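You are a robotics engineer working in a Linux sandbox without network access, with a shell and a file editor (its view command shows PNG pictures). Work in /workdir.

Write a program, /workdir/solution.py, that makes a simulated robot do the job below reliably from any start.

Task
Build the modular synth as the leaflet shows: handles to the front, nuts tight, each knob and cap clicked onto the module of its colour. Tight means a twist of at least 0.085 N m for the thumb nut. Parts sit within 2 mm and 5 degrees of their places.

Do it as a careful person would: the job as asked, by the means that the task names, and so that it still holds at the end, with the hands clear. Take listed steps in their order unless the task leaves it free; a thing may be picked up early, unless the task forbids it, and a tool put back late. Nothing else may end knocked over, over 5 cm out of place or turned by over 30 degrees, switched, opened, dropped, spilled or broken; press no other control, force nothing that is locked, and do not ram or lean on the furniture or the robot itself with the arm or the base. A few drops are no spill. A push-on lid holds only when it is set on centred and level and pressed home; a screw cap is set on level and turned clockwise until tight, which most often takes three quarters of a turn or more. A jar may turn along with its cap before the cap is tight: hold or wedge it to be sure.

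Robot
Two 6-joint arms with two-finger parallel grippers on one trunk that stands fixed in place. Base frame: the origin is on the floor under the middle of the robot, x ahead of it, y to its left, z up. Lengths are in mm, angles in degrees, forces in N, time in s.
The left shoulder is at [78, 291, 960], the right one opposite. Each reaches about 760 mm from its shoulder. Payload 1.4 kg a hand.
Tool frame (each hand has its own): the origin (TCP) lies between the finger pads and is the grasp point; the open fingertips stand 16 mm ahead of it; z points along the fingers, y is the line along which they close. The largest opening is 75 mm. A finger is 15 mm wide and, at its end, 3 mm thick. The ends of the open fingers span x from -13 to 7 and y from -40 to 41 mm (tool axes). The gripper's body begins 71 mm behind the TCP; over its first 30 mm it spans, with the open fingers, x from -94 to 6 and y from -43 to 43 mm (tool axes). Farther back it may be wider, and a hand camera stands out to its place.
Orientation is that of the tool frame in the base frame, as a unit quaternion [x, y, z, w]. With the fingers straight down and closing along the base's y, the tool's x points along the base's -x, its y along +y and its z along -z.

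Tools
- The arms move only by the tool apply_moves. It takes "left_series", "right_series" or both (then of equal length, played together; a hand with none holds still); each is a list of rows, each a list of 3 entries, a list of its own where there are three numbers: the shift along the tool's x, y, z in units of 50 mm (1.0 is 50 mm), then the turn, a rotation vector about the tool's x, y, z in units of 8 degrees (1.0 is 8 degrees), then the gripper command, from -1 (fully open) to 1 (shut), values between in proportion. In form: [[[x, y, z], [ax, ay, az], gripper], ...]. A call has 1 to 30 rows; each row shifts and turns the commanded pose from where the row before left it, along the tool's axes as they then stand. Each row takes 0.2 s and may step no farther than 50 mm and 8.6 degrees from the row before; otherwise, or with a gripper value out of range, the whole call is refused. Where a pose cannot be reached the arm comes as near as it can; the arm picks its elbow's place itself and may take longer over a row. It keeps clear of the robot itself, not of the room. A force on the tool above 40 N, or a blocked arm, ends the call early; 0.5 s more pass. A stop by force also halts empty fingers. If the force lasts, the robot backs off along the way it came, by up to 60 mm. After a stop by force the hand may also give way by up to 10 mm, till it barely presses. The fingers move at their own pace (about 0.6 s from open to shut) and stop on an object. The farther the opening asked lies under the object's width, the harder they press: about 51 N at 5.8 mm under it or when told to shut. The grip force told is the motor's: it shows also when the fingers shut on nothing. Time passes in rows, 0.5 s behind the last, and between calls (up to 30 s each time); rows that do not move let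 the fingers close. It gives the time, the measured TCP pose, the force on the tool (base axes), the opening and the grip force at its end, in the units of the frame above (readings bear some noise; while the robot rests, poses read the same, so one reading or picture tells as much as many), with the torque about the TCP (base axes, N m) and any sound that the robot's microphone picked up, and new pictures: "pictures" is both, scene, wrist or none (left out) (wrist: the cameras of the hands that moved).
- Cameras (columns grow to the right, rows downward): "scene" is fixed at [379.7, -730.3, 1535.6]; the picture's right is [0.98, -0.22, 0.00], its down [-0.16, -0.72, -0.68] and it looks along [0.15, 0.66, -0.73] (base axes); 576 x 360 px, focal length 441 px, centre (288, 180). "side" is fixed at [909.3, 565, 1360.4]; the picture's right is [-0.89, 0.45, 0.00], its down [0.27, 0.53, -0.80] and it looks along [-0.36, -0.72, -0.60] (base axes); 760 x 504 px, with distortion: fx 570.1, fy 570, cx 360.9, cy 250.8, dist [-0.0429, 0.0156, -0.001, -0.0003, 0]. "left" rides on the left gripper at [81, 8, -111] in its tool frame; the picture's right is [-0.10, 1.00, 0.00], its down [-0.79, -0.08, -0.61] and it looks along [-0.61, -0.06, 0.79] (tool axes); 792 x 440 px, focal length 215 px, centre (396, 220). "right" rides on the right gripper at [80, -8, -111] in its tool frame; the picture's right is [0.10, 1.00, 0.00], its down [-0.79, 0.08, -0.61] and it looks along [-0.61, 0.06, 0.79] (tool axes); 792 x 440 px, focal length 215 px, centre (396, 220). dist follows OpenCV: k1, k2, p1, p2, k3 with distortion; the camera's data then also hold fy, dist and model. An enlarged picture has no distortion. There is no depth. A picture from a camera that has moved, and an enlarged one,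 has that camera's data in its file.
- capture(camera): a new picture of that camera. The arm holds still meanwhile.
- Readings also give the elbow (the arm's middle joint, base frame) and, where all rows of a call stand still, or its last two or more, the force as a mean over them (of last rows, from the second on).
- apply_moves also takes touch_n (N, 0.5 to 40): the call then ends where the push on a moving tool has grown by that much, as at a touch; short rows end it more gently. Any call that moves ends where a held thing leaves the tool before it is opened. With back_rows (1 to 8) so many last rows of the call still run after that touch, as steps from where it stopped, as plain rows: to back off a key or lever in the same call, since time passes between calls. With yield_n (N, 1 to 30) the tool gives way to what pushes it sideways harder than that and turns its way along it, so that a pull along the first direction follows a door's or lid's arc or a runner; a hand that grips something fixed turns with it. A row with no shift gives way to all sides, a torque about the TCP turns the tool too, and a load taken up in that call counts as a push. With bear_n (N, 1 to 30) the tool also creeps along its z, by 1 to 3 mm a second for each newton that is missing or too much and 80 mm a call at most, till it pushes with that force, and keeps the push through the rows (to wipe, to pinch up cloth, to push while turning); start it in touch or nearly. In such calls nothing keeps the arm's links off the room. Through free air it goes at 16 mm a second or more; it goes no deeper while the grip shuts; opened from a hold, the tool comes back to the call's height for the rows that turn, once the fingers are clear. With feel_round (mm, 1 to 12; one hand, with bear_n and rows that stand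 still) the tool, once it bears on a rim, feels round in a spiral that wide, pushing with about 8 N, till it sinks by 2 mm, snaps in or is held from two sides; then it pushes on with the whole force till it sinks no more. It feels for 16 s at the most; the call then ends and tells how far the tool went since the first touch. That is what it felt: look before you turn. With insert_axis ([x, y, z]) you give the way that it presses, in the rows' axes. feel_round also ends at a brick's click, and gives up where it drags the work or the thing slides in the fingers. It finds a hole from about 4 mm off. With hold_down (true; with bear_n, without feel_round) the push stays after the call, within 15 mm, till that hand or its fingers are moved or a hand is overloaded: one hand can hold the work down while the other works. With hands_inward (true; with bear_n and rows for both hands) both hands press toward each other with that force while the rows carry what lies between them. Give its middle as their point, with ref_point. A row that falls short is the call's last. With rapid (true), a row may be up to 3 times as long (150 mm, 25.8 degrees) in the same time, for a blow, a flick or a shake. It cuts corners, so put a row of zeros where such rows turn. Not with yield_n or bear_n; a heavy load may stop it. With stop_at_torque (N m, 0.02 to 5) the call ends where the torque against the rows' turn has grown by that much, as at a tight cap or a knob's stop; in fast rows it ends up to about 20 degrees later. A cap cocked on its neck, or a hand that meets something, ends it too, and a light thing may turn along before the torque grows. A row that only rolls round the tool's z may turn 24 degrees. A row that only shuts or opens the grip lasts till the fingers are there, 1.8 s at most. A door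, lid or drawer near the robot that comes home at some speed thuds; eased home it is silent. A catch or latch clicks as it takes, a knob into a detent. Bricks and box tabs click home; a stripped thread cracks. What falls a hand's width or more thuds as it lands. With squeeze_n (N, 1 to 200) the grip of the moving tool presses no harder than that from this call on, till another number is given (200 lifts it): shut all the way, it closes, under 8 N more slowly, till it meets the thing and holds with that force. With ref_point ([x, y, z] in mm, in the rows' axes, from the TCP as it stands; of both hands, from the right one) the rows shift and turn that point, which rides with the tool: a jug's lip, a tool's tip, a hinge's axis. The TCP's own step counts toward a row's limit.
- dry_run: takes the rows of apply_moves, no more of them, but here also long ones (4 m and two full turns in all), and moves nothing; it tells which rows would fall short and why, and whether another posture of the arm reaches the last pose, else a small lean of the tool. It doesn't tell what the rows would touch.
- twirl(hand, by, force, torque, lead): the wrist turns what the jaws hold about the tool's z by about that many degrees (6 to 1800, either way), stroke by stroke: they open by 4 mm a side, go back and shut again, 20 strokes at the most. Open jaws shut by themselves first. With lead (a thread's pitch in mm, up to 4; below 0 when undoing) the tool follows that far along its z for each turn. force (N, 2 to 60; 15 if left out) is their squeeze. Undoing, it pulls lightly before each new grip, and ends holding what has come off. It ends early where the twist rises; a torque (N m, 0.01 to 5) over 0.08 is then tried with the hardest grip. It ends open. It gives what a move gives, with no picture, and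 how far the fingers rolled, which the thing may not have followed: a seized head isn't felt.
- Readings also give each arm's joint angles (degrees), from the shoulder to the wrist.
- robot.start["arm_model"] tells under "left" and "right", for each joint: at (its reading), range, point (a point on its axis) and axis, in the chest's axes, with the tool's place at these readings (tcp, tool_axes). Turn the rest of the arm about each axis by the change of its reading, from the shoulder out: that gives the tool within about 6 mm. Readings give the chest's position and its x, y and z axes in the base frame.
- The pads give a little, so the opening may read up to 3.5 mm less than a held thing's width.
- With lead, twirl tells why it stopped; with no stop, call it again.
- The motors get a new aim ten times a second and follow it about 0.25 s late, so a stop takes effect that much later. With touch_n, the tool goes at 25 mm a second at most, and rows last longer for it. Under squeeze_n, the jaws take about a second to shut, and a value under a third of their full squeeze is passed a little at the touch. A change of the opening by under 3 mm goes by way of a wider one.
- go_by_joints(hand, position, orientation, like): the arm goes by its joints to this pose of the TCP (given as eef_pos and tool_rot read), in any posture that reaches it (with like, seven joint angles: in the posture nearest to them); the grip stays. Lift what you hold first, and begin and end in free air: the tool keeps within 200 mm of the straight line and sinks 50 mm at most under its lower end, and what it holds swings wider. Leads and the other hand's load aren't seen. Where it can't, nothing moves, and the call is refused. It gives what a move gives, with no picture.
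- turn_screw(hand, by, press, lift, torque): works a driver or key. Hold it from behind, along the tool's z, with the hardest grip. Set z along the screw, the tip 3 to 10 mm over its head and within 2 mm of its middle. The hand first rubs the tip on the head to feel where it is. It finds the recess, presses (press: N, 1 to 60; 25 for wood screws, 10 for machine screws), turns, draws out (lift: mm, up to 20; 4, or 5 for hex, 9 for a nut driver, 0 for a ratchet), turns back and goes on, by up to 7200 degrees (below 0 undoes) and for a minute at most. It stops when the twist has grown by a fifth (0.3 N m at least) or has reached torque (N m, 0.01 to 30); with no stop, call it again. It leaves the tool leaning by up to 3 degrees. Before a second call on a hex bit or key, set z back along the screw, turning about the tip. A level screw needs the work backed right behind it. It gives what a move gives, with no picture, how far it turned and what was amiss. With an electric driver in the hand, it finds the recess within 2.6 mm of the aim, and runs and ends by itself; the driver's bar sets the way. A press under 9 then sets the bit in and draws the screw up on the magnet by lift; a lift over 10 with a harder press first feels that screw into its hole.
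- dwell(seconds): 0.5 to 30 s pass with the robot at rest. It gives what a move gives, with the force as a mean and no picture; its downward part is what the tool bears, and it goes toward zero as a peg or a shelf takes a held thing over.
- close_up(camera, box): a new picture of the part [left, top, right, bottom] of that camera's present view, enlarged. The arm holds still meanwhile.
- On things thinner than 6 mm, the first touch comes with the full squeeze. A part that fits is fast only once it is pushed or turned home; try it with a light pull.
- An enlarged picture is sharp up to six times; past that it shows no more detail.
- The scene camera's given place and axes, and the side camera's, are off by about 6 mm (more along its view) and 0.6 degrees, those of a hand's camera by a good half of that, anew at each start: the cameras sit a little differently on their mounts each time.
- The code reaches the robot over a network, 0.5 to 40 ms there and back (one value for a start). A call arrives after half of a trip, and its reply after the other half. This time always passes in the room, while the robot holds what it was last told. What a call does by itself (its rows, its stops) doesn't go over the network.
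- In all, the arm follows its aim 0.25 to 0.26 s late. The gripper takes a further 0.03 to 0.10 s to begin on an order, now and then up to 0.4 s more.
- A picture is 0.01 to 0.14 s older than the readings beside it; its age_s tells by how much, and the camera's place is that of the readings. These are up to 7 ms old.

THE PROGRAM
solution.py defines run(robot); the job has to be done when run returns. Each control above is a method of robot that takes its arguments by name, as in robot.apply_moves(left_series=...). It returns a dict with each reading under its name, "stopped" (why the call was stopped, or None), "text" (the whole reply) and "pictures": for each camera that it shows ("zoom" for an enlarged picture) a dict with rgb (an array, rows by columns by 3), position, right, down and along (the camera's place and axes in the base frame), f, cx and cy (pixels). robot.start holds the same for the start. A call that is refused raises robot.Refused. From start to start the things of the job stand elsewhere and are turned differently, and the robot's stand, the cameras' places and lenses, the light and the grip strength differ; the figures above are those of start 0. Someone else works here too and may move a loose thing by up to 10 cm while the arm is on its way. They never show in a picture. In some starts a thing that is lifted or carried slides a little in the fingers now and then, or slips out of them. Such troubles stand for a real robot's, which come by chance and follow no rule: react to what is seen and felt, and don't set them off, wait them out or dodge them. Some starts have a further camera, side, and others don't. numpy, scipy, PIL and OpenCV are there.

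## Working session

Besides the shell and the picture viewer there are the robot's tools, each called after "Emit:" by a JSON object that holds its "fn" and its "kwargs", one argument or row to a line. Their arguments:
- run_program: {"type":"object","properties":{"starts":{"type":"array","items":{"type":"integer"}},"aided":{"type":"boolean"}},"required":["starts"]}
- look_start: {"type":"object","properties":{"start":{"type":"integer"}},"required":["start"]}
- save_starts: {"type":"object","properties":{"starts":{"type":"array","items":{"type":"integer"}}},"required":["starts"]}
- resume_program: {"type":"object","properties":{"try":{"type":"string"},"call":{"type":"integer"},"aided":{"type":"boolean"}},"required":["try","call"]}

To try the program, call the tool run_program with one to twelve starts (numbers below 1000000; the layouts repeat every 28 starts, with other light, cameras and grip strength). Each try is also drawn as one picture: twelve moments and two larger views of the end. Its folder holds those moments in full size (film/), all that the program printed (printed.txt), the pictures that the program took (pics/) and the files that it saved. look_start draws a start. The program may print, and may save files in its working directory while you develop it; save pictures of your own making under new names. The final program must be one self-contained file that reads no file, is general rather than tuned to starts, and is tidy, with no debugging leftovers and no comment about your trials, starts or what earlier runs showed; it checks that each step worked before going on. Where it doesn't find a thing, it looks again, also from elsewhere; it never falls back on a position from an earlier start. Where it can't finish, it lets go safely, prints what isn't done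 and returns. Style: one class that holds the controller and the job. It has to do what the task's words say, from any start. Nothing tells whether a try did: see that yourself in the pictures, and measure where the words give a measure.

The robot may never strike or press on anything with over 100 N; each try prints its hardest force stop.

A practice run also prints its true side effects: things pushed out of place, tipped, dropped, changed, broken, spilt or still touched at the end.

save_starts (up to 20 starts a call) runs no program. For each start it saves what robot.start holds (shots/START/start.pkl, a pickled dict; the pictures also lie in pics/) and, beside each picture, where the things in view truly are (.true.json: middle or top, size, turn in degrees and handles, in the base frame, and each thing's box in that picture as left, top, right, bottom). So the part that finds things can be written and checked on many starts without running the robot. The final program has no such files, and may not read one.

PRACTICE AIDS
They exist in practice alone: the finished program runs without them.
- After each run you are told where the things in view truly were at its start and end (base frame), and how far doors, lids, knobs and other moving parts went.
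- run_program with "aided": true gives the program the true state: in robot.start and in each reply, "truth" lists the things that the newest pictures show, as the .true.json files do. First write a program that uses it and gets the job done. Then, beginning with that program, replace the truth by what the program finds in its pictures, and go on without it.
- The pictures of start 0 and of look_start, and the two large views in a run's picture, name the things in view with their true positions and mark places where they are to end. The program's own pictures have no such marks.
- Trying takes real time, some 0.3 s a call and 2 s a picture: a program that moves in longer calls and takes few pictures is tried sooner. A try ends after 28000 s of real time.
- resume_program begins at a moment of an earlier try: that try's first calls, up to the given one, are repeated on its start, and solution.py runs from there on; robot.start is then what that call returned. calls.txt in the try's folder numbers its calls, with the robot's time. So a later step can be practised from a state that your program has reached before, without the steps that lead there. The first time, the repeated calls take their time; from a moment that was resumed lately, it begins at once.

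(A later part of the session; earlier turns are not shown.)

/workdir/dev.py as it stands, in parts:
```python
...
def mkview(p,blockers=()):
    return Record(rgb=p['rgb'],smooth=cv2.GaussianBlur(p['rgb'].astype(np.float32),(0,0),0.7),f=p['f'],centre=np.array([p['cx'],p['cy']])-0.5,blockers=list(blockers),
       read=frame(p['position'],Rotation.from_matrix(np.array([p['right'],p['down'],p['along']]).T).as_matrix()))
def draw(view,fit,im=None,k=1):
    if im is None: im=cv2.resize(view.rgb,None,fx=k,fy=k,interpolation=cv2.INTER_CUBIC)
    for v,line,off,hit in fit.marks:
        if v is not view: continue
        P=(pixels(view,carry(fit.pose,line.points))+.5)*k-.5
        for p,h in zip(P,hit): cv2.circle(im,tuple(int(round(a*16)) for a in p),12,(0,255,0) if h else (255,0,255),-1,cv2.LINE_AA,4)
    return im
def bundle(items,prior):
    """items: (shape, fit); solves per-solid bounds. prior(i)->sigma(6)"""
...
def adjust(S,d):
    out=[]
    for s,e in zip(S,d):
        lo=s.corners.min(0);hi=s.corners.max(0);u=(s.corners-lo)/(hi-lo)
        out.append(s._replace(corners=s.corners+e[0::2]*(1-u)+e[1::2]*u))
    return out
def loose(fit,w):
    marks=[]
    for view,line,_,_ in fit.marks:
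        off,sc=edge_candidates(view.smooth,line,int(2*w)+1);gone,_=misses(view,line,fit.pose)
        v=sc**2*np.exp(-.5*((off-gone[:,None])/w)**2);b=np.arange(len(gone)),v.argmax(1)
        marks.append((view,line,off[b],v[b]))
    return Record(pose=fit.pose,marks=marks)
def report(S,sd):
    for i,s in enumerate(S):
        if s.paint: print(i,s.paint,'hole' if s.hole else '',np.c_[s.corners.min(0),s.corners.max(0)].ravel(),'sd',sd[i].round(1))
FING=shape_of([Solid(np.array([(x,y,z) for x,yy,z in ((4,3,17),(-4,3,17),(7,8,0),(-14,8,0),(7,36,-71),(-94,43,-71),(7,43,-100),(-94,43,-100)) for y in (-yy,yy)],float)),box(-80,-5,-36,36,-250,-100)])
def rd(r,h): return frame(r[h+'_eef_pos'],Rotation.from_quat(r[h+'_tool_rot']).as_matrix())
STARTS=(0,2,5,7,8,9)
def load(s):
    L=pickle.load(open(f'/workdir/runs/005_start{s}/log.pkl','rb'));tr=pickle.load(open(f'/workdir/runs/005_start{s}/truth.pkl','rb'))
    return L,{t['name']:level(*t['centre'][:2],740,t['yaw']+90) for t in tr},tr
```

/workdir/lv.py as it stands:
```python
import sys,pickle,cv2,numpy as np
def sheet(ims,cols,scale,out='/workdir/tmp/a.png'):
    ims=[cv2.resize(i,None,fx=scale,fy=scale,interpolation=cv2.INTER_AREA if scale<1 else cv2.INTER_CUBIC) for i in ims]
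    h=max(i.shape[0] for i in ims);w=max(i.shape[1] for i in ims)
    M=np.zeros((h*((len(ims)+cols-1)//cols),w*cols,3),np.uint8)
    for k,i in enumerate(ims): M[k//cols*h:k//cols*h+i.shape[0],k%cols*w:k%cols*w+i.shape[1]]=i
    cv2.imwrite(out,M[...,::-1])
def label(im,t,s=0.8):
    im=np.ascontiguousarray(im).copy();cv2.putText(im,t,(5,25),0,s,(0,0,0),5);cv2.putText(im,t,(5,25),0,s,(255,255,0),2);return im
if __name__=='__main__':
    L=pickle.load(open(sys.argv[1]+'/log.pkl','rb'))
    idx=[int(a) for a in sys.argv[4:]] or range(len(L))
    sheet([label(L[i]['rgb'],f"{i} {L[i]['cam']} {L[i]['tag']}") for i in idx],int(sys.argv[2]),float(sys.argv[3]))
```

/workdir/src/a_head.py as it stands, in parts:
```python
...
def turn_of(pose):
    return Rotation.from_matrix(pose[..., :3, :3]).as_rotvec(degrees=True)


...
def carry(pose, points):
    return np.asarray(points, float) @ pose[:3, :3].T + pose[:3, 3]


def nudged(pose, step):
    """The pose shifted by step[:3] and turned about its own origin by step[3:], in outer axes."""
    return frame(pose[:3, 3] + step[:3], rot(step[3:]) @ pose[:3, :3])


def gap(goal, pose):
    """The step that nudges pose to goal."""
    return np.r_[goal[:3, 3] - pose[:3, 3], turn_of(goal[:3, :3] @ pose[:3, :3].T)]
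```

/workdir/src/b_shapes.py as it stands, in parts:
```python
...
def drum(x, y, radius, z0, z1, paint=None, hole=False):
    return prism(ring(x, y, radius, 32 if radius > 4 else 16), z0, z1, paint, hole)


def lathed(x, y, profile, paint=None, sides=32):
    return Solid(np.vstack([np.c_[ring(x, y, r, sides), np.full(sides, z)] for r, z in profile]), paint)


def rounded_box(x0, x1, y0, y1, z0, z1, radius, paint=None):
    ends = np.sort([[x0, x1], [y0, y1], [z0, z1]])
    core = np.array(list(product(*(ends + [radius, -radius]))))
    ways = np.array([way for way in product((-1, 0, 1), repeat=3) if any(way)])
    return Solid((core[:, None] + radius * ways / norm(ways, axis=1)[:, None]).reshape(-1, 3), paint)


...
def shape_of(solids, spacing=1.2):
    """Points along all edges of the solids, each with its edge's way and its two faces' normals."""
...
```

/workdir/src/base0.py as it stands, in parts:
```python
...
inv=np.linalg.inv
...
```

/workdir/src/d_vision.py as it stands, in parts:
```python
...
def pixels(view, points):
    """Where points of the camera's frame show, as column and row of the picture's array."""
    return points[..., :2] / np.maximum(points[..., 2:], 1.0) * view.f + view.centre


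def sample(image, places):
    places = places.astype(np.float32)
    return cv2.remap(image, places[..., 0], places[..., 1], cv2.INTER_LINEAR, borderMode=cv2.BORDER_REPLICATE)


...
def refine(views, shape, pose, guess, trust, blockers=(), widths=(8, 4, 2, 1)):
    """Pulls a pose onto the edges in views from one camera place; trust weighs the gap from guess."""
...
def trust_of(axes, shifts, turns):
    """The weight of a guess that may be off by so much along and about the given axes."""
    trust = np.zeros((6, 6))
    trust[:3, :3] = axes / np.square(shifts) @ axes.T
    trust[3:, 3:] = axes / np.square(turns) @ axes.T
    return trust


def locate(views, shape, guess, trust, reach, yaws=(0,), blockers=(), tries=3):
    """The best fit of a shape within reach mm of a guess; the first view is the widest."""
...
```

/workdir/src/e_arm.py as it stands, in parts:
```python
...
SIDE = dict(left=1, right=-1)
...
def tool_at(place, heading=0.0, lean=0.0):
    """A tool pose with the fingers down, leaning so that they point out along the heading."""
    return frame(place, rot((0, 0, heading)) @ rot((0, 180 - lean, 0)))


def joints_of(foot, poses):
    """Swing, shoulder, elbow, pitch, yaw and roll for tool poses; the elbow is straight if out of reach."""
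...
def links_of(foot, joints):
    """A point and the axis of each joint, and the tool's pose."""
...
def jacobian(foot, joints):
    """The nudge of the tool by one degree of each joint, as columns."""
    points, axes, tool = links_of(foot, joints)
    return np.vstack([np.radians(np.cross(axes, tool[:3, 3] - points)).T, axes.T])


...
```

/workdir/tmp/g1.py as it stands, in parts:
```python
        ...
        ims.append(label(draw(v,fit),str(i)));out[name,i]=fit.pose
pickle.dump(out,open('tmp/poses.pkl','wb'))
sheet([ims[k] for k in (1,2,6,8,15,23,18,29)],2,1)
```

View /workdir/tmp/a.png

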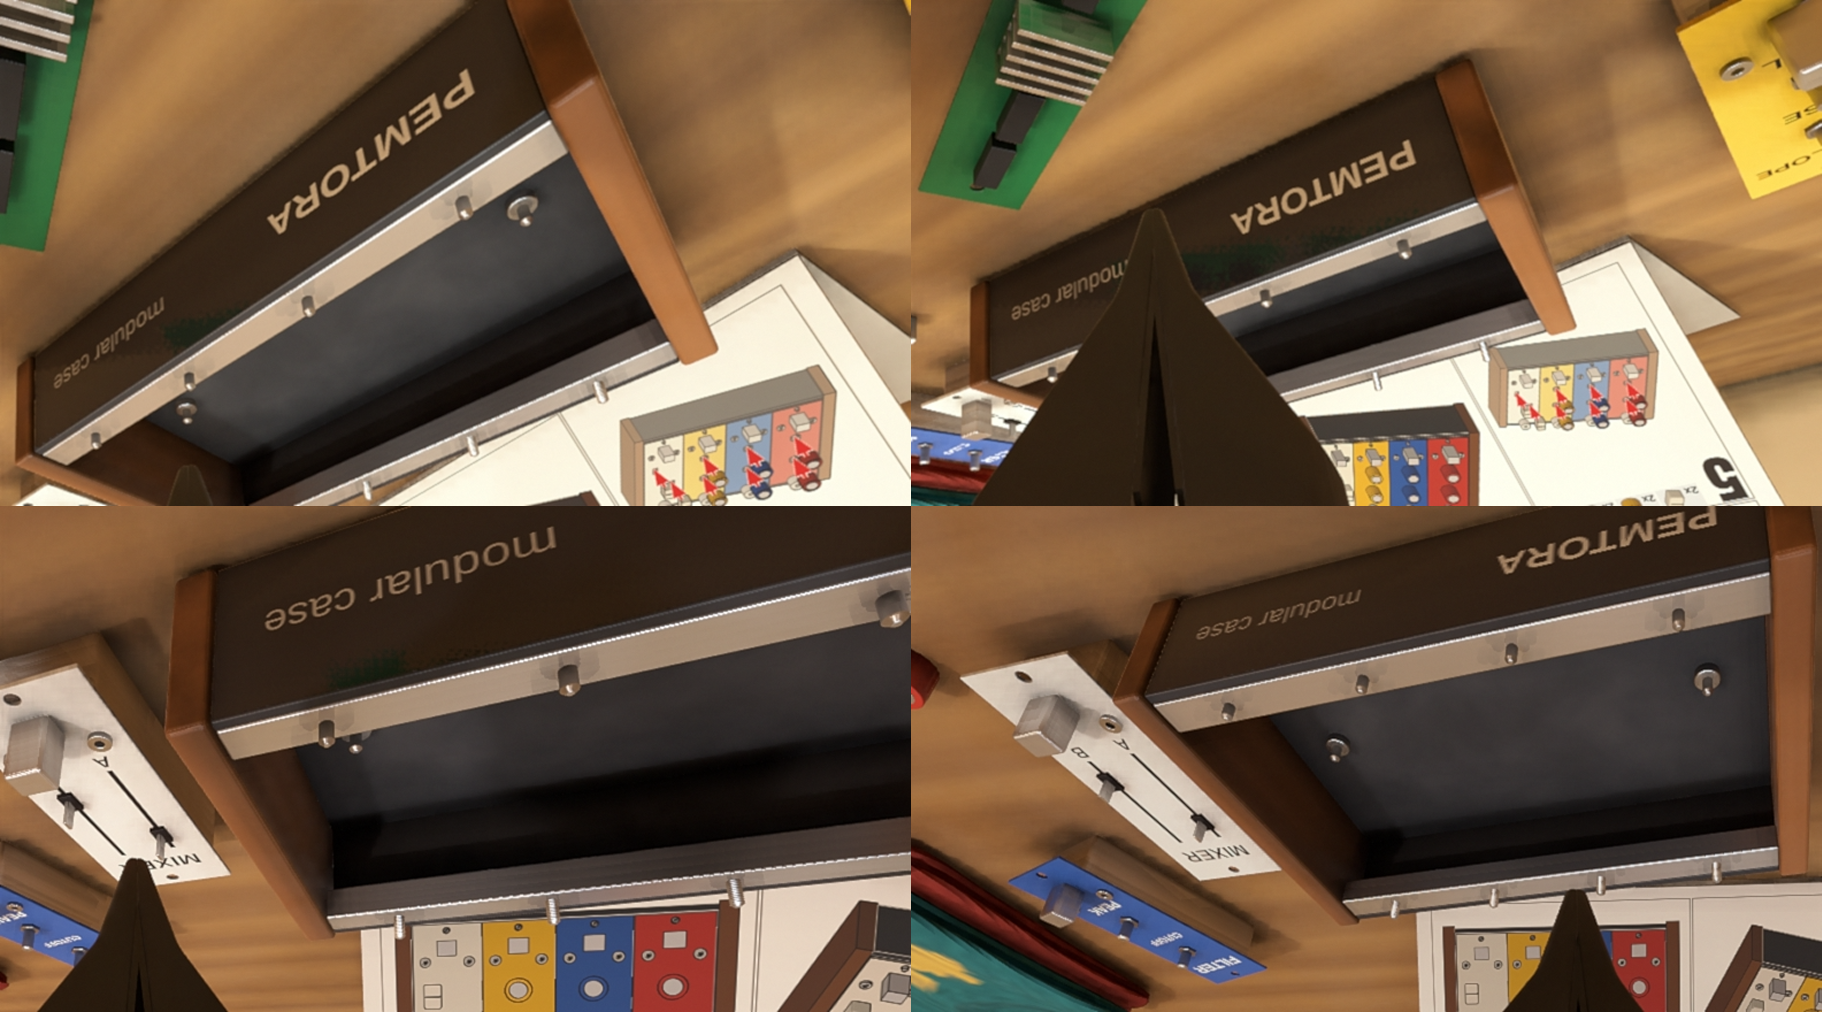

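```bash
cd /workdir; cat > src/c_models.py <<'E'
# ---------------------------------------------------------------- the kit
RAIL_TOP=57
SLOT_Y = dict(red=76.2, blue=25.4, yellow=-25.4, white=-76.2)
def case_solids():
    solids = []
    for s in (-1, 1):
        solids += [box(s * 55.2, s * 67.6, -102.4, 102.4, RAIL_TOP, RAIL_TOP + 0.02, "light"),
                   box(s * 55.2, s * 67.6, -102, 102, RAIL_TOP - 8, RAIL_TOP),
                   box(s * 67.7, s * 70.5, -102, 102, 0, RAIL_TOP-.3),
                   rounded_box(-73.8, 73.8, s * 102.5, s * 114.5, 0, 61, 2, "any"),
                   drum(0, s * 80, 4.5, 9, 9.02, "light")]
        solids += [lathed(s * 61.25, y, [(2, RAIL_TOP), (2,RAIL_TOP + (8.3 if s > 0 else 4.5)),(1,RAIL_TOP + (9.3 if s > 0 else 5.5))], "any",16) for y in SLOT_Y.values()]
    return solids+[box(-67.7,67.7,-102.4,102.4,3.5,3.52,'blue'),box(-70.82,-70.8,-102.4,102.4,0,57,'dark')]
def board_solids():
    solids = [box(-20, 20, -90, 90, 0.6, 1.6, "green"), box(-14, 14, -11, 11, 1.6, 13.6)]
    for s in (-1, 1):
        solids += [drum(0, s * 80, 2.8, 1.58, 1.6, "green", hole=True)]
        solids += [box(-4.4, 4.4, s * y, s * (y + 23.7), 2, 8.9, "dark") for y in (18.15, 46.1)]
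    solids += [box(-13.9,13.9,y-0.9,y+0.9,14.4,14.42,"light") for y in (-10,-5,0,5,10)]
    return solids
PT=27
def module_solids(colour):
    solids = [box(-66, 66, -24.7, 24.7, PT-1.5, PT, colour), box(-51, 51, -22, 22, 0, PT-2), box(-53,-40,-7,7,PT,46.5),box(-52,-41,-6,6,47,47.02,"any")]
    for s in (-1, 1):
        solids += [drum(s * 61.1, 0, 2.7, PT-1.5, PT, colour, hole=True), drum(-35.8, s * 16, 3.8, PT, PT+2, "any"), drum(-35.8, s * 16, 1.75, PT+2.1, PT+2.12, "dark")]
    if colour == "white":
        for x,y in ((27,11),(-8,-11)):
            solids += [box(-20, 36, y-1, y+1, PT+.4, PT+.42, "dark"), box(x-5,x+5,y-3,y+3,PT+.4,PT+2,"dark"), box(x-2.5,x+2.5,y-1,y+1,PT+2,PT+11,"any")]
    else:
        for x in (26, -12):
            solids += [lathed(x, 0, [(3, PT+2), (3,PT+11.5),(2,PT+12.5)], "any")]
    return solids
E
cat > tmp/g3.py <<'E'
exec(open('dev.py').read())
B=shape_of(board_solids());C=shape_of(case_solids())
out={}
for s in STARTS:
    L,T,_=load(s)
    for h in SIDE:
        idx=[i for i,p in enumerate(L) if p['cam']==h and p['tag']=='power board']
        def V(i):
            p=L[i];v=mkview(p);v.blockers=[(FING,inv(v.read)@rd(p['r'],h),4)];return v
        off=np.zeros(6)
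        for rep in range(2):
            G=[]
            for i in idx:
                v=V(i);cam=nudged(v.read,off);g=inv(cam)@T['power board']
                f=locate([v],B,g,trust_of(np.eye(3),[12,12,4],[(2,.7)[rep]]*3),(28,10)[rep],yaws=(-3,0,3))
                d=gap(T['power board']@inv(f.pose),v.read)
                if f.share>.85 and f.seen>300: G.append(d);cam=nudged(v.read,d) if rep else cam
                if rep:
                    vs=[v,V(i+1),V(i+2)];g=inv(cam)@T['synth case']
                    fs=[locate(vs[k:]+vs[:k],C,g,trust_of(np.eye(3),[2]*3,[.5]*3),8) for k in (1,2)]
                    fc=max(fs,key=lambda f:f.share)
                    print(s,h,i,'%.2f %.2f'%(f.share,fc.share),gap(T['synth case']@inv(fc.pose),v.read))
                    out[s,h,i]=dict(board=(f.pose,f.share,f.seen),case=(fc.pose,fc.share,fc.seen))
            off=np.median(G,0)
pickle.dump(out,open('tmp/poses.pkl','wb'))
E
python3 tmp/g3.py > tmp/g3.txt; awk 'NR%3==0' tmp/g3.txt
cat > tmp/g4.py <<'E'
exec(open('dev.py').read())
name=sys.argv[1]
P=pickle.load(open('tmp/poses.pkl','rb'))
S=dict(case=case_solids,board=board_solids)[name]()
data=[]
for s in STARTS:
    L,T,_=load(s)
    for (s2,h,i),d in P.items():
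        if s2==s and d[name][1]>dict(case=.7,board=.85)[name] and d[name][2]>400:
            vs=[mkview(L[j]) for j in ((i+1,i+2) if name=='case' else (i,))]
            for v in vs: v.blockers=[(FING,inv(v.read)@rd(L[i]['r'],h),4)]
            data.append([vs,d[name][0]])
data=data[::max(1,len(data)//40)]
for it,w in enumerate((2.5,2,1.5,1.5,1,1)):
    sh=shape_of(S);items=[];sc=[]
    for d in data:
        fit=refine(d[0],sh,d[1],d[1],np.eye(6)*.1,widths=(2,1));d[1]=fit.pose;sc.append(fit.share)
        items.append((sh,loose(fit,w)))
    print(len(sc),np.mean(sc))
    def prior(i):
        if name=='case': return [1,1,.003,.003,.003,.003] if i==0 else 1
        return [1,1,.003,.003,1,.003] if i==0 else 1
    dd,sd=bundle(items,prior);S=adjust(S,dd)
report(S,sd)
E
python3 tmp/g4.py case > tmp/o1.txt & python3 tmp/g4.py board; wait; cat tmp/o1.txt
```

```text
0 left 58 0.93 0.56 [ 5.83  3.23 16.18  3.87  2.8  -0.64]
0 left 67 0.98 0.60 [ 2.19  4.91  0.53  3.43  0.13 -0.79]
0 left 76 0.88 0.58 [-14.12   4.43  11.89   3.17   0.89   0.07]
0 right 85 0.96 0.60 [-11.3   -0.37   9.16   1.88  -2.59   2.03]
0 right 94 0.00 0.54 [-11.11  -3.6    9.32   0.92  -3.4    1.65]
0 right 103 0.74 0.68 [-12.57   4.13  11.07   2.28  -1.91   1.33]
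2 left 58 0.92 0.52 [ 3.3  -8.79  0.24 -2.18 -0.62  0.97]
2 left 67 0.94 0.62 [  0.55 -12.02   5.79  -2.1   -1.36   0.09]
2 left 76 0.97 0.59 [ 3.64 -3.36  5.75 -2.94 -0.84  1.27]
2 right 85 0.97 0.55 [-5.91  5.83  1.42  1.68 -0.24 -1.9 ]
2 right 94 0.97 0.56 [-2.21 12.77  8.98 -0.09 -0.49 -3.17]
2 right 103 0.95 0.70 [-5.59  4.73 10.77  1.55  0.78 -2.04]
5 left 58 0.91 0.65 [ 3.17  0.33  4.57  1.34  0.72 -0.24]
5 left 67 0.97 0.55 [ 2.96 -1.35  4.62  1.2   0.65  0.01]
5 left 76 0.94 0.62 [ 5.77  4.37  2.89  1.42  0.7  -0.36]
5 right 85 0.63 0.48 [-12.15  -1.47  14.79   0.87   0.65  -0.48]
5 right 94 0.96 0.58 [-3.59  4.22  4.8   0.11 -0.7  -0.91]
5 right 103 0.95 0.56 [-7.27 12.47 17.08  0.12  0.76 -1.33]
7 left 58 0.93 0.53 [ 3.07  5.99  9.39 -2.57  2.25  1.33]
7 left 67 0.93 0.72 [ 8.95  4.9  24.47 -0.77  4.66  2.56]
7 left 76 0.95 0.54 [-0.64  4.04  3.58 -1.41  2.18  1.73]
7 right 85 0.85 0.66 [-11.71  10.52   7.49   2.46  -2.87   1.29]
7 right 94 0.90 0.59 [-9.79 13.29  4.37  2.16 -3.31  0.34]
7 right 103 0.95 0.66 [ 6.91 17.71 25.62  2.24  2.76 -0.27]
8 left 58 0.94 0.47 [ 6.59  7.4  26.03 -0.6   4.85 -1.07]
8 left 67 0.96 0.67 [10.04 -1.71 13.93  2.09  2.96 -0.27]
8 left 76 0.92 0.65 [ 5.92  6.45 11.67  0.56  2.73 -1.3 ]
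8 right 85 0.00 0.55 [ 2.43  2.79 14.63 -0.74  0.69  0.34]
8 right 94 0.97 0.65 [15.97 -3.41 13.06 -0.04  2.9   0.97]
8 right 103 0.98 0.63 [-13.46  -0.26  15.69  -0.42  -0.36   0.28]
9 left 58 0.95 0.69 [-5.36 -4.35  1.9   0.47 -1.47 -0.32]
9 left 67 0.96 0.82 [-8.54 -5.71 13.21  0.07 -0.34 -0.32]
9 left 76 0.96 0.63 [-10.3   -9.64  12.31   0.81  -0.65  -0.04]
9 right 85 0.96 0.63 [-15.55  -4.46  21.33   3.46   1.    -0.79]
9 right 94 0.96 0.51 [-22.63   0.76  16.22   3.99   0.16   0.87]
9 right 103 0.94 0.68 [-5.7  -4.09  3.24  4.39 -1.19 -0.32]
40 0.952156486010064
40 0.9538718029922212
40 0.9539226521571404
40 0.9535849281281379
40 0.9536818719104028
40 0.9533843106812784
0 green  [-19.96  19.98 -90.    90.     0.7    1.6 ] sd [0.2 0.2 0.  0.  0.1 0. ]
2 green hole [ -2.75   2.76 -82.79 -77.29   1.78   1.8 ] sd [0.2 0.2 0.1 0.1 0.1 0.1]
3 dark  [ -4.4    4.44 -41.82 -18.14   2.62   8.74] sd [0.2 0.2 0.1 0.1 0.1 0.1]
4 dark  [ -4.34   4.37 -69.85 -46.2    2.5    8.8 ] sd [0.2 0.2 0.1 0.1 0.1 0.1]
5 green hole [-2.61  2.8  77.39 82.45  1.74  1.76] sd [0.2 0.2 0.1 0.1 0.1 0.1]
6 dark  [-4.4   4.42 18.19 41.88  2.59  8.79] sd [0.2 0.2 0.1 0.1 0.1 0.1]
7 dark  [-4.4   4.4  46.23 69.93  2.58  8.78] sd [0.2 0.2 0.1 0.1 0.1 0.1]
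8 light  [-14.08  14.03 -11.05  -8.98  14.3   14.32] sd [0.2 0.2 0.1 0.1 0.1 0.1]
9 light  [-14.09  14.02  -6.02  -3.97  14.32  14.34] sd [0.2 0.2 0.1 0.1 0.1 0.1]
10 light  [-14.08  14.02  -1.01   1.03  14.32  14.34] sd [0.2 0.2 0.1 0.1 0.1 0.1]
11 light  [-14.06  14.02   4.     6.03  14.33  14.35] sd [0.2 0.2 0.1 0.1 0.1 0.1]
12 light  [-14.07  13.98   9.02  11.08  14.34  14.36] sd [0.2 0.2 0.1 0.1 0.1 0.1]
3 0.7373261584068636
3 0.8960256307854625
3 0.9409201208139294
3 0.9519839733006933
3 0.9560353575907001
3 0.9636294091913681
0 light  [ -69.13  -55.63 -102.4   102.4    57.     57.02] sd [0.3 0.3 0.  0.  0.  0. ]
3 any  [ -77.14   73.11 -115.16 -103.07    5.07   61.43] sd [0.4 0.6 0.1 0.1 0.6 0.4]
4 light  [ -1.97   7.34 -84.59 -73.93   8.95   8.97] sd [0.5 0.6 0.3 0.3 0.5 0.5]
5 any  [-64.04 -58.64  73.56  77.4   57.63  61.85] sd [0.8 0.7 0.3 0.3 0.7 0.7]
6 any  [-63.25 -59.25  23.4   27.4   57.    62.5 ] sd [1. 1. 1. 1. 1. 1.]
7 any  [-62.32 -58.7  -24.34 -22.61  58.31  62.98] sd [0.7 0.7 0.5 0.4 0.8 0.8]
8 any  [-64.   -60.71 -76.9  -74.04  57.43  63.65] sd [0.6 0.6 0.2 0.3 0.6 0.5]
9 light  [  56.45   70.13 -102.44  102.42   57.07   57.09] sd [0.5 0.5 0.2 0.3 0.4 0.4]
12 any  [-76.34  74.88 102.92 115.44   2.12  60.13] sd [0.4 0.8 0.2 0.2 0.5 0.5]
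13 light  [-3.02  3.31 74.85 84.44  9.18  9.2 ] sd [1.  0.7 0.8 0.6 0.6 0.6]
14 any  [59.3  63.75 74.72 76.51 56.87 67.53] sd [1.  1.  0.3 0.3 1.  0.7]
15 any  [59.25 63.25 23.4  27.4  57.   66.3 ] sd [1. 1. 1. 1. 1. 1.]
16 any  [ 59.05  63.1  -24.   -22.18  56.94  67.94] sd [0.8 0.8 0.3 0.3 0.7 0.6]
17 any  [ 61.63  64.06 -76.74 -74.85  57.55  66.35] sd [0.8 0.9 0.2 0.2 0.6 0.6]
18 blue  [ -67.7    67.91 -103.43  102.89    3.7     3.72] sd [1.  1.  1.  0.6 0.7 0.7]
19 dark  [ -73.17  -73.15 -103.19  103.11    2.17   56.91] sd [0.3 0.3 0.6 0.9 0.4 0.2]
```

```bash
cd /workdir; cat > tmp/g5.py <<'E'
exec(open('dev.py').read())
P=pickle.load(open('tmp/poses.pkl','rb'))
C=shape_of(case_solids());ims=[]
for s,h,i,k in ((0,'left',58,1),(8,'right',82,0),(9,'left',67,1),(8,'right',91,0)):
    L,T,_=load(s);d=P[s,h,i]
    vs=[mkview(L[j]) for j in (i+1,i+2)]
    for v in vs: v.blockers=[(FING,inv(v.read)@rd(L[i]['r'],h),4)]
    f=refine(vs,C,d['case'][0],d['case'][0],np.eye(6)*.1,widths=(4,2,1))
    print(f.share)
    ims.append(draw(vs[k],f))
sheet(ims,2,1.15)
E
python3 tmp/g5.py
```

```text
0.5518575190217818
0.5130679236264645
0.7774817904667092
0.5831862245779164
```

View /workdir/tmp/a.png

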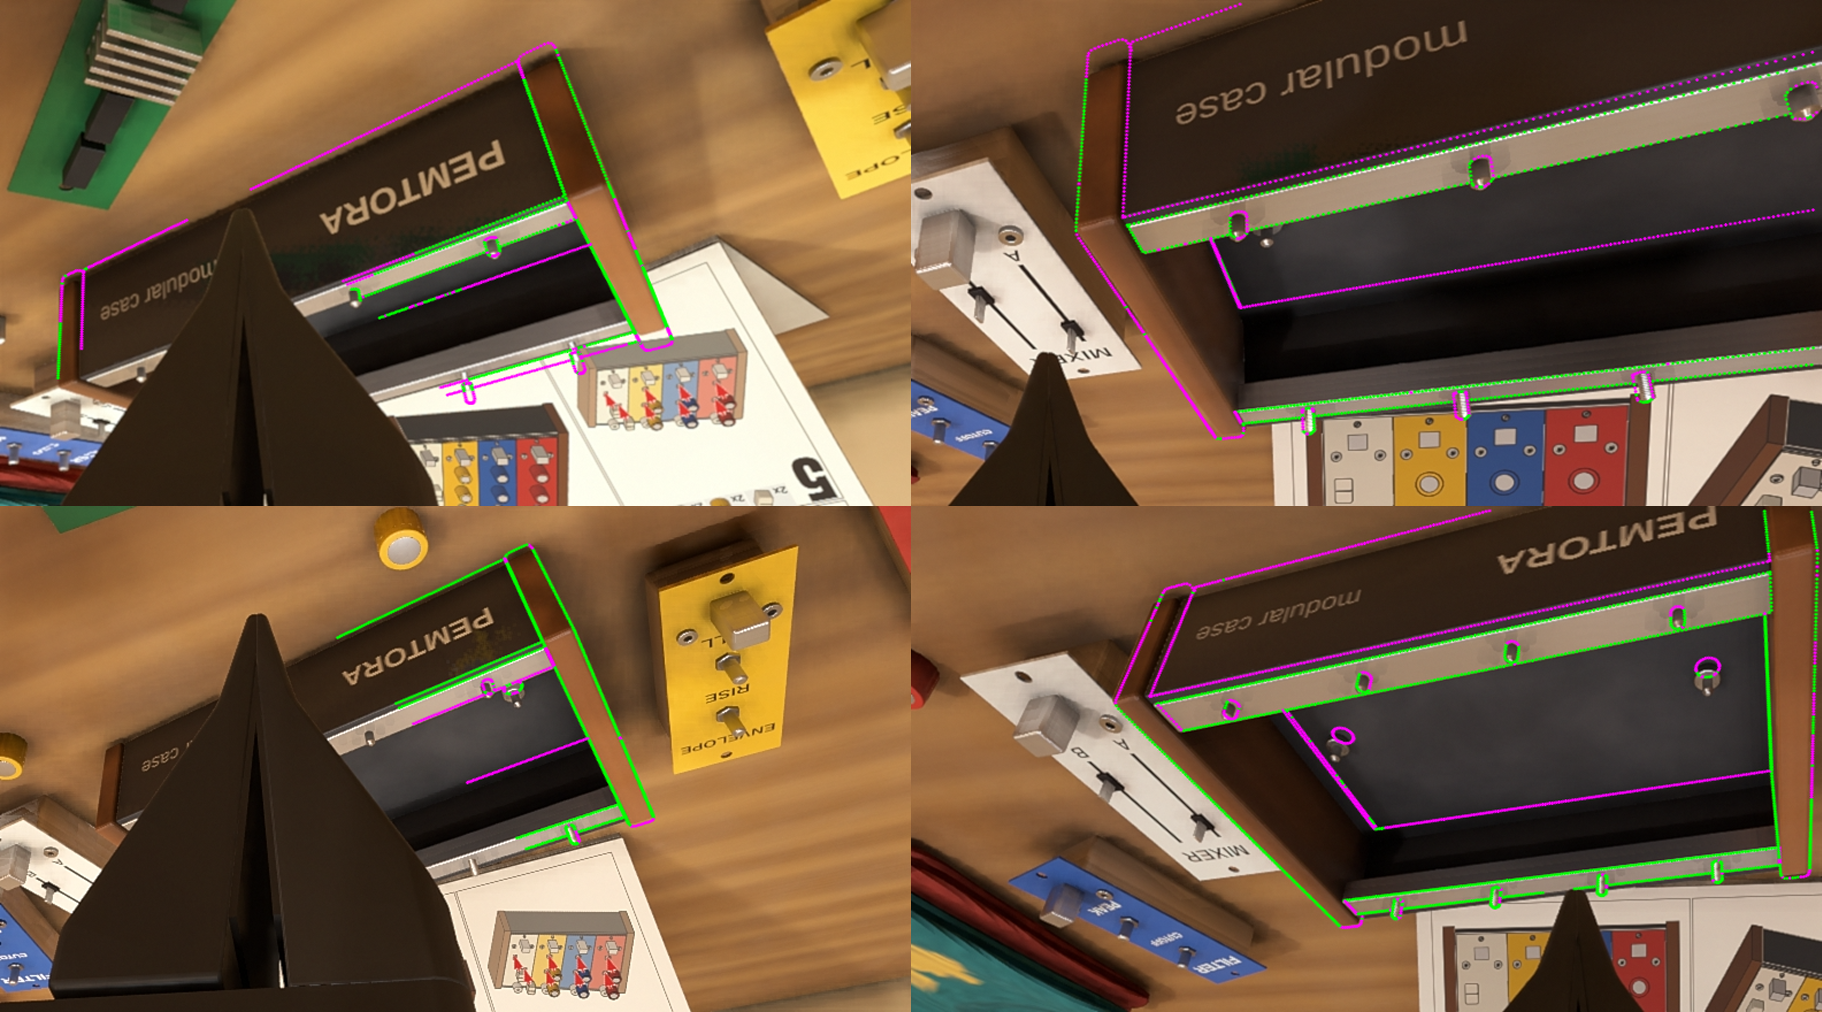

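```bash
cd /workdir; sed -i 's/RAIL_TOP=57/RAIL_TOP=52/; s/0, 61, 2, "any"/0, 56, 2, "any"/; s/102.4,0,57,/102.4,0,52,/; s/box(-67.7,67.7,-102.4,102.4,3.5/box(-69,69,-102.4,102.4,3.5/' src/c_models.py; python3 tmp/g3.py > tmp/g3.txt; awk '{printf "%s ", $5}' tmp/g3.txt;  python3 tmp/g4.py case
```

```text
0.70 0.60 0.74 0.58 0.73 0.81 0.66 0.65 0.61 0.80 0.78 0.81 0.64 0.69 0.60 0.78 0.75 0.82 0.78 0.65 0.65 0.59 0.67 0.70 0.79 0.71 0.71 0.78 0.65 0.64 0.69 0.58 0.67 0.65 0.69 0.80 0.82 0.79 0.84 0.77 0.81 0.66 0.78 0.81 0.84 0.68 0.70 0.63 0.77 0.72 0.76 0.51 0.67 0.66 0.68 0.72 0.67 0.67 0.68 0.80 0.69 0.65 0.75 0.71 0.77 0.79 0.74 0.67 0.75 0.89 0.71 0.66 0.71 0.84 0.57 0.83 0.60 0.76 0.81 0.84 0.80 0.78 0.62 0.64 0.69 0.69 0.72 0.68 0.75 0.74 0.79 0.77 0.79 0.71 0.62 0.91 0.76 0.82 0.77 0.75 0.72 0.79 0.71 0.70 0.62 0.74 0.73 0.73 64 0.7666928393414784
64 0.9110195440688341
64 0.9340174288335935
64 0.9372363860878313
64 0.9376157556578733
64 0.937889194705712
0 light  [ -68.32  -55.12 -102.4   102.4    52.     52.02] sd [0.2 0.2 0.  0.  0.  0. ]
3 any  [ -73.96   73.84 -114.65 -102.79   -0.25   54.36] sd [0.2 0.2 0.  0.  0.1 0. ]
4 light  [ -5.11   5.09 -85.05 -75.33  10.56  10.58] sd [0.2 0.2 0.1 0.1 0.1 0.1]
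5 any  [-62.98 -59.19  74.76  78.39  52.27  57.87] sd [0.2 0.2 0.  0.  0.1 0.1]
6 any  [-63.01 -59.32  23.78  27.37  52.28  57.86] sd [0.2 0.2 0.  0.  0.1 0.1]
7 any  [-63.02 -59.32 -27.25 -23.63  52.25  57.84] sd [0.2 0.2 0.  0.  0.1 0.1]
8 any  [-63.05 -59.28 -78.29 -74.64  52.21  57.91] sd [0.2 0.2 0.  0.  0.1 0.1]
9 light  [  54.96   68.79 -102.55  102.48   51.62   51.64] sd [0.2 0.2 0.1 0.1 0.1 0.1]
12 any  [-73.76  74.5  102.84 114.78  -0.66  54.19] sd [0.2 0.2 0.  0.  0.1 0. ]
13 light  [-4.65  5.46 75.48 85.23 10.3  10.32] sd [0.2 0.2 0.1 0.1 0.1 0.1]
14 any  [60.41 62.43 75.5  77.07 51.4  61.46] sd [0.3 0.3 0.1 0.1 1.  0.2]
15 any  [60.32 62.33 24.54 26.1  52.36 61.86] sd [0.3 0.3 0.1 0.1 0.1 0.2]
16 any  [ 60.03  62.54 -26.47 -24.84  51.75  61.49] sd [0.3 0.3 0.  0.  1.  0.1]
17 any  [ 60.27  61.78 -77.53 -75.42  50.61  61.46] sd [0.3 0.3 0.  0.1 1.  0.1]
18 blue  [ -69.17   68.83 -102.63  102.8     6.79    6.81] sd [1.  0.8 0.  0.  0.1 0.1]
19 dark  [ -71.99  -71.97 -103.47  103.04    0.63   51.79] sd [0.2 0.2 1.  1.  0.  0. ]
```

```bash
cd /workdir; python3 - <<'E'
s=open('src/c_models.py').read()
a=s.index('def case_solids');b=s.index('def board_solids')
s=s[:a]+'''def case_solids():
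    solids = []
    for s in (-1, 1):
        solids += [box(s * 55.1, s * 68.4, -102.5, 102.5, RAIL_TOP, RAIL_TOP + 0.02, "light"),
                   box(s * 55.1, s * 68.4, -102.5, 102.5, RAIL_TOP - 10, RAIL_TOP),
                   box(s * 68.4, s * 71.9, -102.7, 102.7, 0, RAIL_TOP-.1),
                   rounded_box(-74, 74, s * 102.8, s * 114.7, -0.2, 54.4, 2, "any"),
                   drum(0, s * 80.2, 5, 10.4, 10.42, "light"),drum(0,s*80.2,2,10.4,17)]
        solids += [lathed(s * 61.2, y, [(1.85, RAIL_TOP+.2), (1.85,RAIL_TOP + (8.3 if s > 0 else 4.9)),(1,RAIL_TOP + (9.3 if s > 0 else 5.9))], "any" if s<0 else None,16) for y in SLOT_Y.values()]
    return solids+[box(-70,70,-102.7,102.7,6.8,6.82,'blue'),box(-72.02,-72,-104,104,0.6,51.8,'dark')]
'''+s[b:]
s=s.replace('red=76.2, blue=25.4, yellow=-25.4, white=-76.2','red=76.5, blue=25.5, yellow=-25.5, white=-76.5')
open('src/c_models.py','w').write(s)
E
python3 tmp/g3.py > tmp/g3.txt; awk '{printf "%s ", $5}' tmp/g3.txt
cat > tmp/g6.py <<'E'
exec(open('dev.py').read())
P=pickle.load(open('tmp/poses.pkl','rb'))
Y,Z=np.meshgrid(np.arange(100,-100,-.1),np.arange(40,10,-.1));G=np.stack([Y*0-72.3,Y,Z],-1)
st=[]
for s in STARTS:
    L,T,_=load(s)
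    for (s2,h,i),d in P.items():
        if s2==s and d['case'][1]>.92:
            for j in (i+1,i+2):
                v=mkview(L[j]);uv=pixels(v,carry(d['case'][0],G))
                im=sample(v.rgb.astype('f'),uv)[...,0];im[(uv<0).any(-1)|(uv>[791,439]).any(-1)]=np.nan;st.append(im.astype(np.float16))
m=np.nanpercentile(np.array(st[::2]).astype('f'),60,axis=0);m=np.clip((m-30)*1.8,0,255).astype(np.uint8)
cv2.imwrite('tmp/wall.png',m)
def grid(x0,x1):
    im=cv2.cvtColor(cv2.resize(m[50:250,x0:x1],None,fx=2,fy=2),cv2.COLOR_GRAY2RGB)
    for x in range(x0,x1,50): cv2.line(im,((x-x0)*2,0),((x-x0)*2,400),(255,0,0));cv2.putText(im,str(100-x//10),((x-x0)*2+2,15),0,.5,(255,255,0))
    for z in range(50,250,50): cv2.line(im,(0,(z-50)*2),(2000,(z-50)*2),(255,0,0));cv2.putText(im,str(40-z//10),(30,(z-50)*2-3),0,.5,(255,255,0))
    return im
sheet([grid(50,900),grid(1150,2000)],1,1)
E
python3 tmp/g6.py
```

```text
0.94 0.93 0.92 0.95 0.95 0.93 0.91 0.94 0.91 0.94 0.87 0.93 0.83 0.91 0.82 0.95 0.95 0.92 0.94 0.92 0.88 0.76 0.88 0.90 0.92 0.90 0.92 0.91 0.91 0.85 0.84 0.92 0.88 0.85 0.89 0.91 0.94 0.96 0.93 0.93 0.95 0.93 0.93 0.92 0.95 0.91 0.92 0.95 0.89 0.91 0.91 0.95 0.92 0.91 0.92 0.85 0.89 0.88 0.88 0.93 0.88 0.87 0.91 0.92 0.89 0.92 0.92 0.92 0.89 0.94 0.93 0.89 0.91 0.93 0.62 0.94 0.69 0.93 0.93 0.88 0.91 0.91 0.95 0.92 0.96 0.90 0.91 0.94 0.95 0.93 0.93 0.94 0.96 0.93 0.92 0.96 0.94 0.92 0.95 0.92 0.85 0.92 0.91 0.92 0.93 0.92 0.93 0.91 
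```

View /workdir/tmp/a.png

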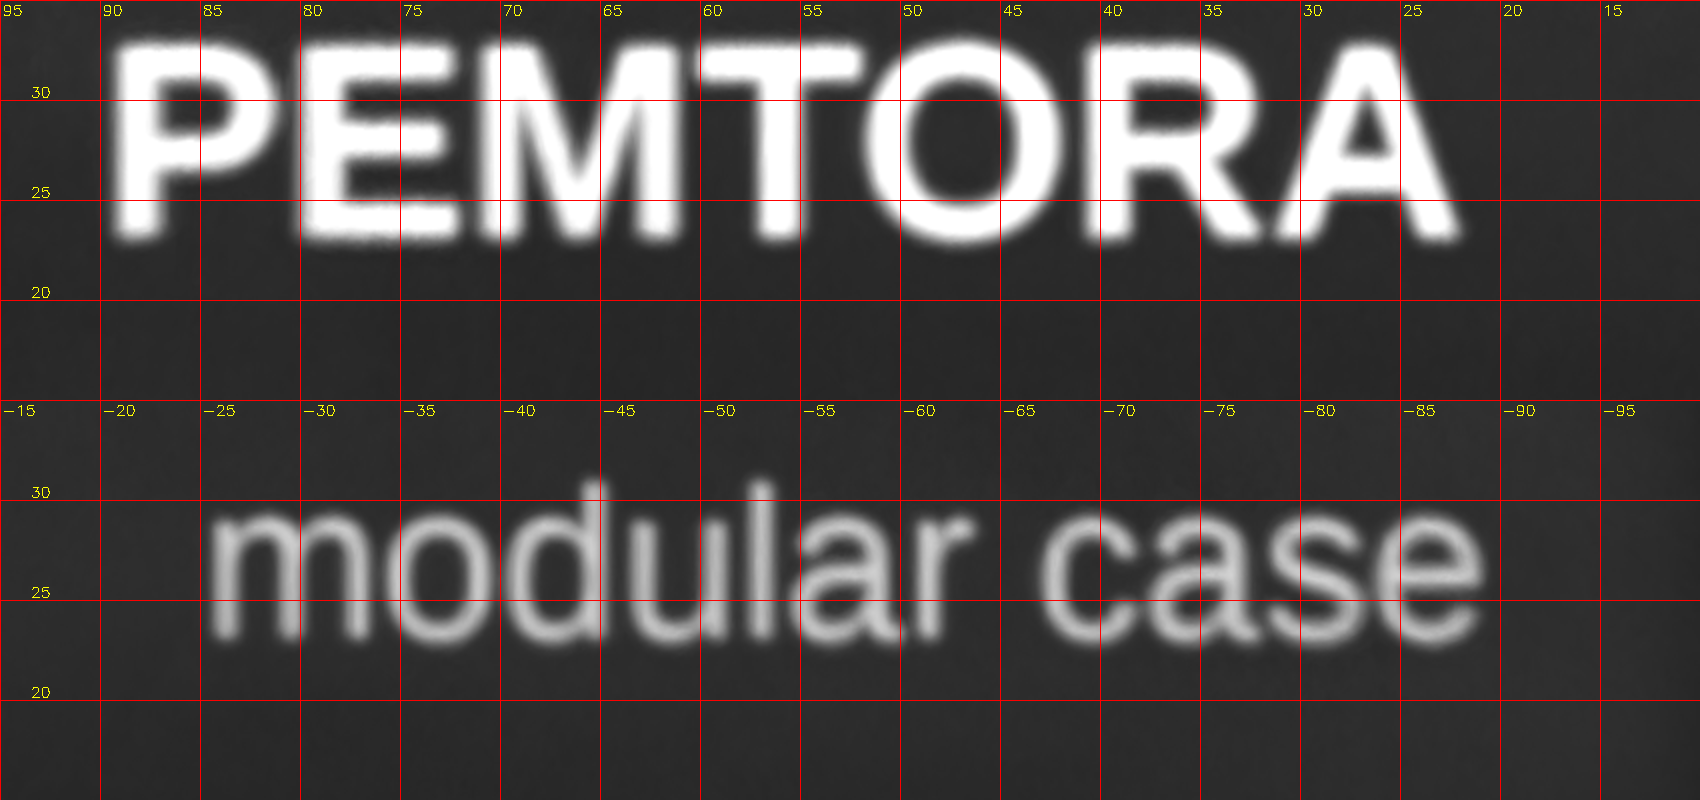

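```bash
cd /workdir; cat > tmp/c1.py <<'E'
exec(open('dev.py').read())
P=pickle.load(open('tmp/poses.pkl','rb'))
rows=[]
for s in STARTS:
    L,T,_=load(s)
    for h in SIDE:
        foot=np.array([60,300*SIDE[h],960.]);prev=joints_of(foot,tool_at([230,360*SIDE[h],1000],0,15))
        for (s2,h2,i),d in P.items():
            if (s2,h2)!=(s,h): continue
            R=rd(L[i]['r'],h);v=mkview(L[i]);q=joints_of(foot,R)
            if d['case'][1]>.87: rows.append(dict(s=s,h=h,R=R,cam=v.read,q=q,dq=q-prev,case=T['synth case'],fit=d['case'][0],foot=foot,F=L[i]['r'][h+'_contact_force'],Tq=L[i]['r'][h+'_torque']))
            prev=q
pickle.dump(rows,open('tmp/rows.pkl','wb'))
for r in rows[::9]: M=inv(r['R'])@r['cam'];print(r['h'],M[:3,3],turn_of(M))
E
python3 tmp/c1.py; cat > tmp/c2.py <<'E'
exec(open('dev.py').read())
rows=pickle.load(open('tmp/rows.pkl','rb'))
def grav(foot,q):
    p,a,T=links_of(foot,q)
    ms=[(1.3,(p[1]+p[2])/2,2),(1.0,(p[2]+p[3])/2,3),(.45,(p[3]+p[4])/2,4),(.4,p[4],5),(.8,carry(T,[-44,0,-90]),6)]
    return np.array([sum(m*np.cross(a[j],c-p[j])[2]*-9.81e-3 for m,c,k in ms if j<k) for j in range(6)])
def skew(v): return np.cross(np.eye(3),v)
def run(opts,show=False):
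    names={};A=[];b=[];sig={}
    def col(k,sg):
        if k not in names: names[k]=len(names);sig[names[k]]=sg
        return names[k]
    for r in rows:
        s,h=r['s'],r['h'];M=inv(r['R'])@r['cam'];Tt=r['case']@inv(r['fit'])@inv(M)
        e=gap(Tt,r['R']);J=jacobian(r['foot'],r['q']);a=np.zeros((6,700));R=r['R'][:3,:3];p=r['R'][:3,3]
        def rigid(key,axes,c,st,sr,idx=range(6)):
            for k in idx:
                a[:,col(key+(k,),st if k<3 else sr)]+=np.r_[axes[:,k],0,0,0] if k<3 else np.r_[np.radians(np.cross(axes[:,k-3],p-c)),axes[:,k-3]]
        rigid(('case',s),np.eye(3),r['case'][:3,3],.4,.3,(0,1,5))
        rigid(('mount',s,h),R,r['cam'][:3,3],3,.35)
        if 'base' in opts: rigid(('base',s,h),np.eye(3),r['foot'],2,.3)
        if 'tool' in opts: rigid(('tool',s,h),R,p,3,3)
        g=grav(r['foot'],r['q'])
        for j in range(6):
            a[:,col(('off',s,h,j),2)]+=J[:,j]
            if 'flex' in opts: a[:,col(('flex',j),1)]+=J[:,j]*g[j]
            if 'flexs' in opts: a[:,col(('flexs',s,h,j),(.05 if j<3 else .3))]+=J[:,j]*g[j]
            if 'lash' in opts: a[:,col(('lash',j),1)]+=J[:,j]*np.tanh(g[j]/.05)
            if 'dir' in opts: a[:,col(('dir',j),1)]+=J[:,j]*np.sign(r['dq'][j])
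            if 'gain' in opts: a[:,col(('gain',s,h,j),1)]+=J[:,j]*(r['q'][j]-[0,40,80,40,0,0][j])/57
        A.append(a);b.append(e);r['J']=J
    W=np.tile([2,2,2,8,8,8],len(rows));n=len(names)
    A=np.vstack(A)[:,:n];b=np.concatenate(b)
    x=np.linalg.solve((A.T*W**2)@A+np.diag([1/sig[i]**2 for i in range(n)]),A.T@(W**2*b))
    res=(b-A@x).reshape(-1,6);rj=np.array([np.linalg.solve(r['J'],e) for r,e in zip(rows,res)])
    print(opts,'rms',res.std(0),'joint',rj.std(0))
    for k in ('flex','lash','dir'):
        if k in opts: print('   ',k,np.array([x[names[k,j]] for j in range(6)]))
    if show:
        for s in STARTS:
            for h in SIDE: print(s,h,*[np.array([x[names[k,s,h,j]] for j in range(6)]) for k in ('off','mount')+(('tool',) if 'tool' in opts else ())])
run([]);run(['flex']);run(['flex','lash']);run(['flex','lash','dir'],True);run(['flex','lash','dir','tool']);run(['flex','lash','dir','base']);run(['flex','lash','dir','gain']);run(['flex','lash','dir','flexs'])
E
python3 tmp/c2.py
```

```text
left [  80.45    7.26 -110.91] [-28.51 -31.34  91.89]
right [  79.94   -7.52 -110.25] [-30.72 -27.75  81.1 ]
left [  79.9     8.24 -110.59] [-28.48 -31.28  91.82]
right [  80.13   -8.56 -110.18] [-30.55 -27.61  81.12]
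left [  79.8     8.71 -110.73] [-28.31 -31.43  91.85]
right [  80.93   -8.93 -110.68] [-30.53 -27.72  81.15]
left [  81.03    7.49 -111.26] [-28.54 -31.38  91.67]
right [  80.1    -7.3  -110.39] [-30.68 -27.71  81.07]
right [  80.01   -7.21 -109.7 ] [-30.67 -27.69  81.09]
left [  79.91    8.48 -110.52] [-28.41 -31.56  91.71]
right [  81.42   -8.37 -110.64] [-30.44 -27.88  81.09]
[] rms [0.91 1.29 1.74 0.2  0.19 0.18] joint [0.21 0.44 0.88 0.66 0.28 0.21]
['flex'] rms [0.92 1.3  1.63 0.18 0.2  0.18] joint [0.21 0.44 0.91 0.68 0.27 0.21]
    flex [ 0.    0.08  0.02  0.18  0.04 -0.  ]
['flex', 'lash'] rms [0.92 1.29 1.63 0.18 0.21 0.17] joint [0.21 0.44 0.91 0.68 0.27 0.21]
    flex [ 0.    0.08  0.    0.24 -0.52 -0.  ]
    lash [ 0.   -1.25  0.64 -0.02  0.16 -0.  ]
['flex', 'lash', 'dir'] rms [0.89 1.31 1.63 0.18 0.2  0.16] joint [0.21 0.44 0.91 0.68 0.27 0.2 ]
    flex [ 0.    0.09  0.    0.21 -0.52 -0.  ]
    lash [ 0.   -1.3   0.59 -0.04  0.16 -0.  ]
    dir [-0.03 -0.02  0.01 -0.02 -0.03  0.01]
0 left [ 0.38  1.23 -1.62  1.7   1.77 -1.22] [ 1.53 -3.42 -3.35  0.02 -0.18  0.15]
0 right [ 0.98 -2.32  2.47 -4.17  1.    1.29] [ 6.48 -4.83 -3.55  0.6  -0.49  0.11]
2 left [-0.53 -0.41  1.21 -3.23 -1.23  1.37] [-7.15 -0.51  3.21 -0.5  -0.07 -0.03]
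2 right [ 0.1  -0.34 -0.   -1.02  0.51 -2.32] [ 2.65  0.07  2.17  0.11 -0.36  0.05]
5 left [ 0.13  0.42 -0.46  0.57  0.57 -0.15] [-3.64 -2.89  1.63 -0.47 -0.14  0.08]
5 right [ 0.52 -0.93  1.02 -1.32 -0.81 -0.99] [ 1.51 -2.25  3.42 -0.25 -0.23  0.08]
7 left [ 2.39  0.57 -1.57  2.34 -2.47  1.47] [ 1.79 -1.99  2.76 -0.43  0.2   0.01]
7 right [ 1.66 -1.4   0.97 -3.69 -0.81  0.61] [ 5.    2.37  0.04  0.47 -0.57 -0.07]
8 left [ 1.67  1.   -2.22  2.78 -2.29 -1.93] [-1.13 -2.46 -1.98  0.45  0.07  0.13]
8 right [ 0.5  -0.07 -0.11 -0.17 -0.6   0.19] [-4.18 -0.87  0.78 -0.07  0.07  0.03]
9 left [-0.82 -0.64  1.09 -2.26  1.28 -0.83] [ 3.19  1.29  1.46  0.15  0.05 -0.01]
9 right [-0.01 -2.28  1.58 -2.63  2.71 -1.49] [ 6.47 -0.6   5.69  0.21 -0.38  0.04]
['flex', 'lash', 'dir', 'tool'] rms [0.88 1.31 1.63 0.18 0.2  0.16] joint [0.21 0.44 0.92 0.69 0.27 0.2 ]
    flex [ 0.    0.09 -0.    0.25 -0.45 -0.  ]
    lash [ 0.   -1.31  0.58 -0.03  0.17 -0.  ]
    dir [-0.03 -0.02  0.01 -0.03 -0.03  0.01]
['flex', 'lash', 'dir', 'base'] rms [0.6  0.99 1.07 0.11 0.17 0.15] joint [0.17 0.24 0.45 0.4  0.21 0.19]
    flex [ 0.    0.04  0.08 -0.04 -0.31  0.  ]
    lash [ 0.   -0.33 -0.17  0.03  0.15  0.  ]
    dir [-0.04 -0.03  0.02 -0.04 -0.03 -0.02]
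['flex', 'lash', 'dir', 'gain'] rms [0.61 1.08 1.25 0.18 0.19 0.14] joint [0.17 0.38 0.68 0.52 0.25 0.19]
    flex [ 0.    0.11 -0.05  0.26  0.46  0.  ]
    lash [ 0.   -1.4   0.8  -0.3   0.04  0.  ]
    dir [-0.07 -0.02  0.   -0.01 -0.03 -0.03]
['flex', 'lash', 'dir', 'flexs'] rms [0.73 1.27 1.35 0.19 0.2  0.15] joint [0.2  0.44 0.85 0.64 0.26 0.2 ]
    flex [ 0.    0.07 -0.01  0.16 -0.41 -0.  ]
    lash [ 0.   -1.08  0.63 -0.17  0.15 -0.  ]
    dir [-0.04 -0.02  0.01 -0.03 -0.03  0.01]
```

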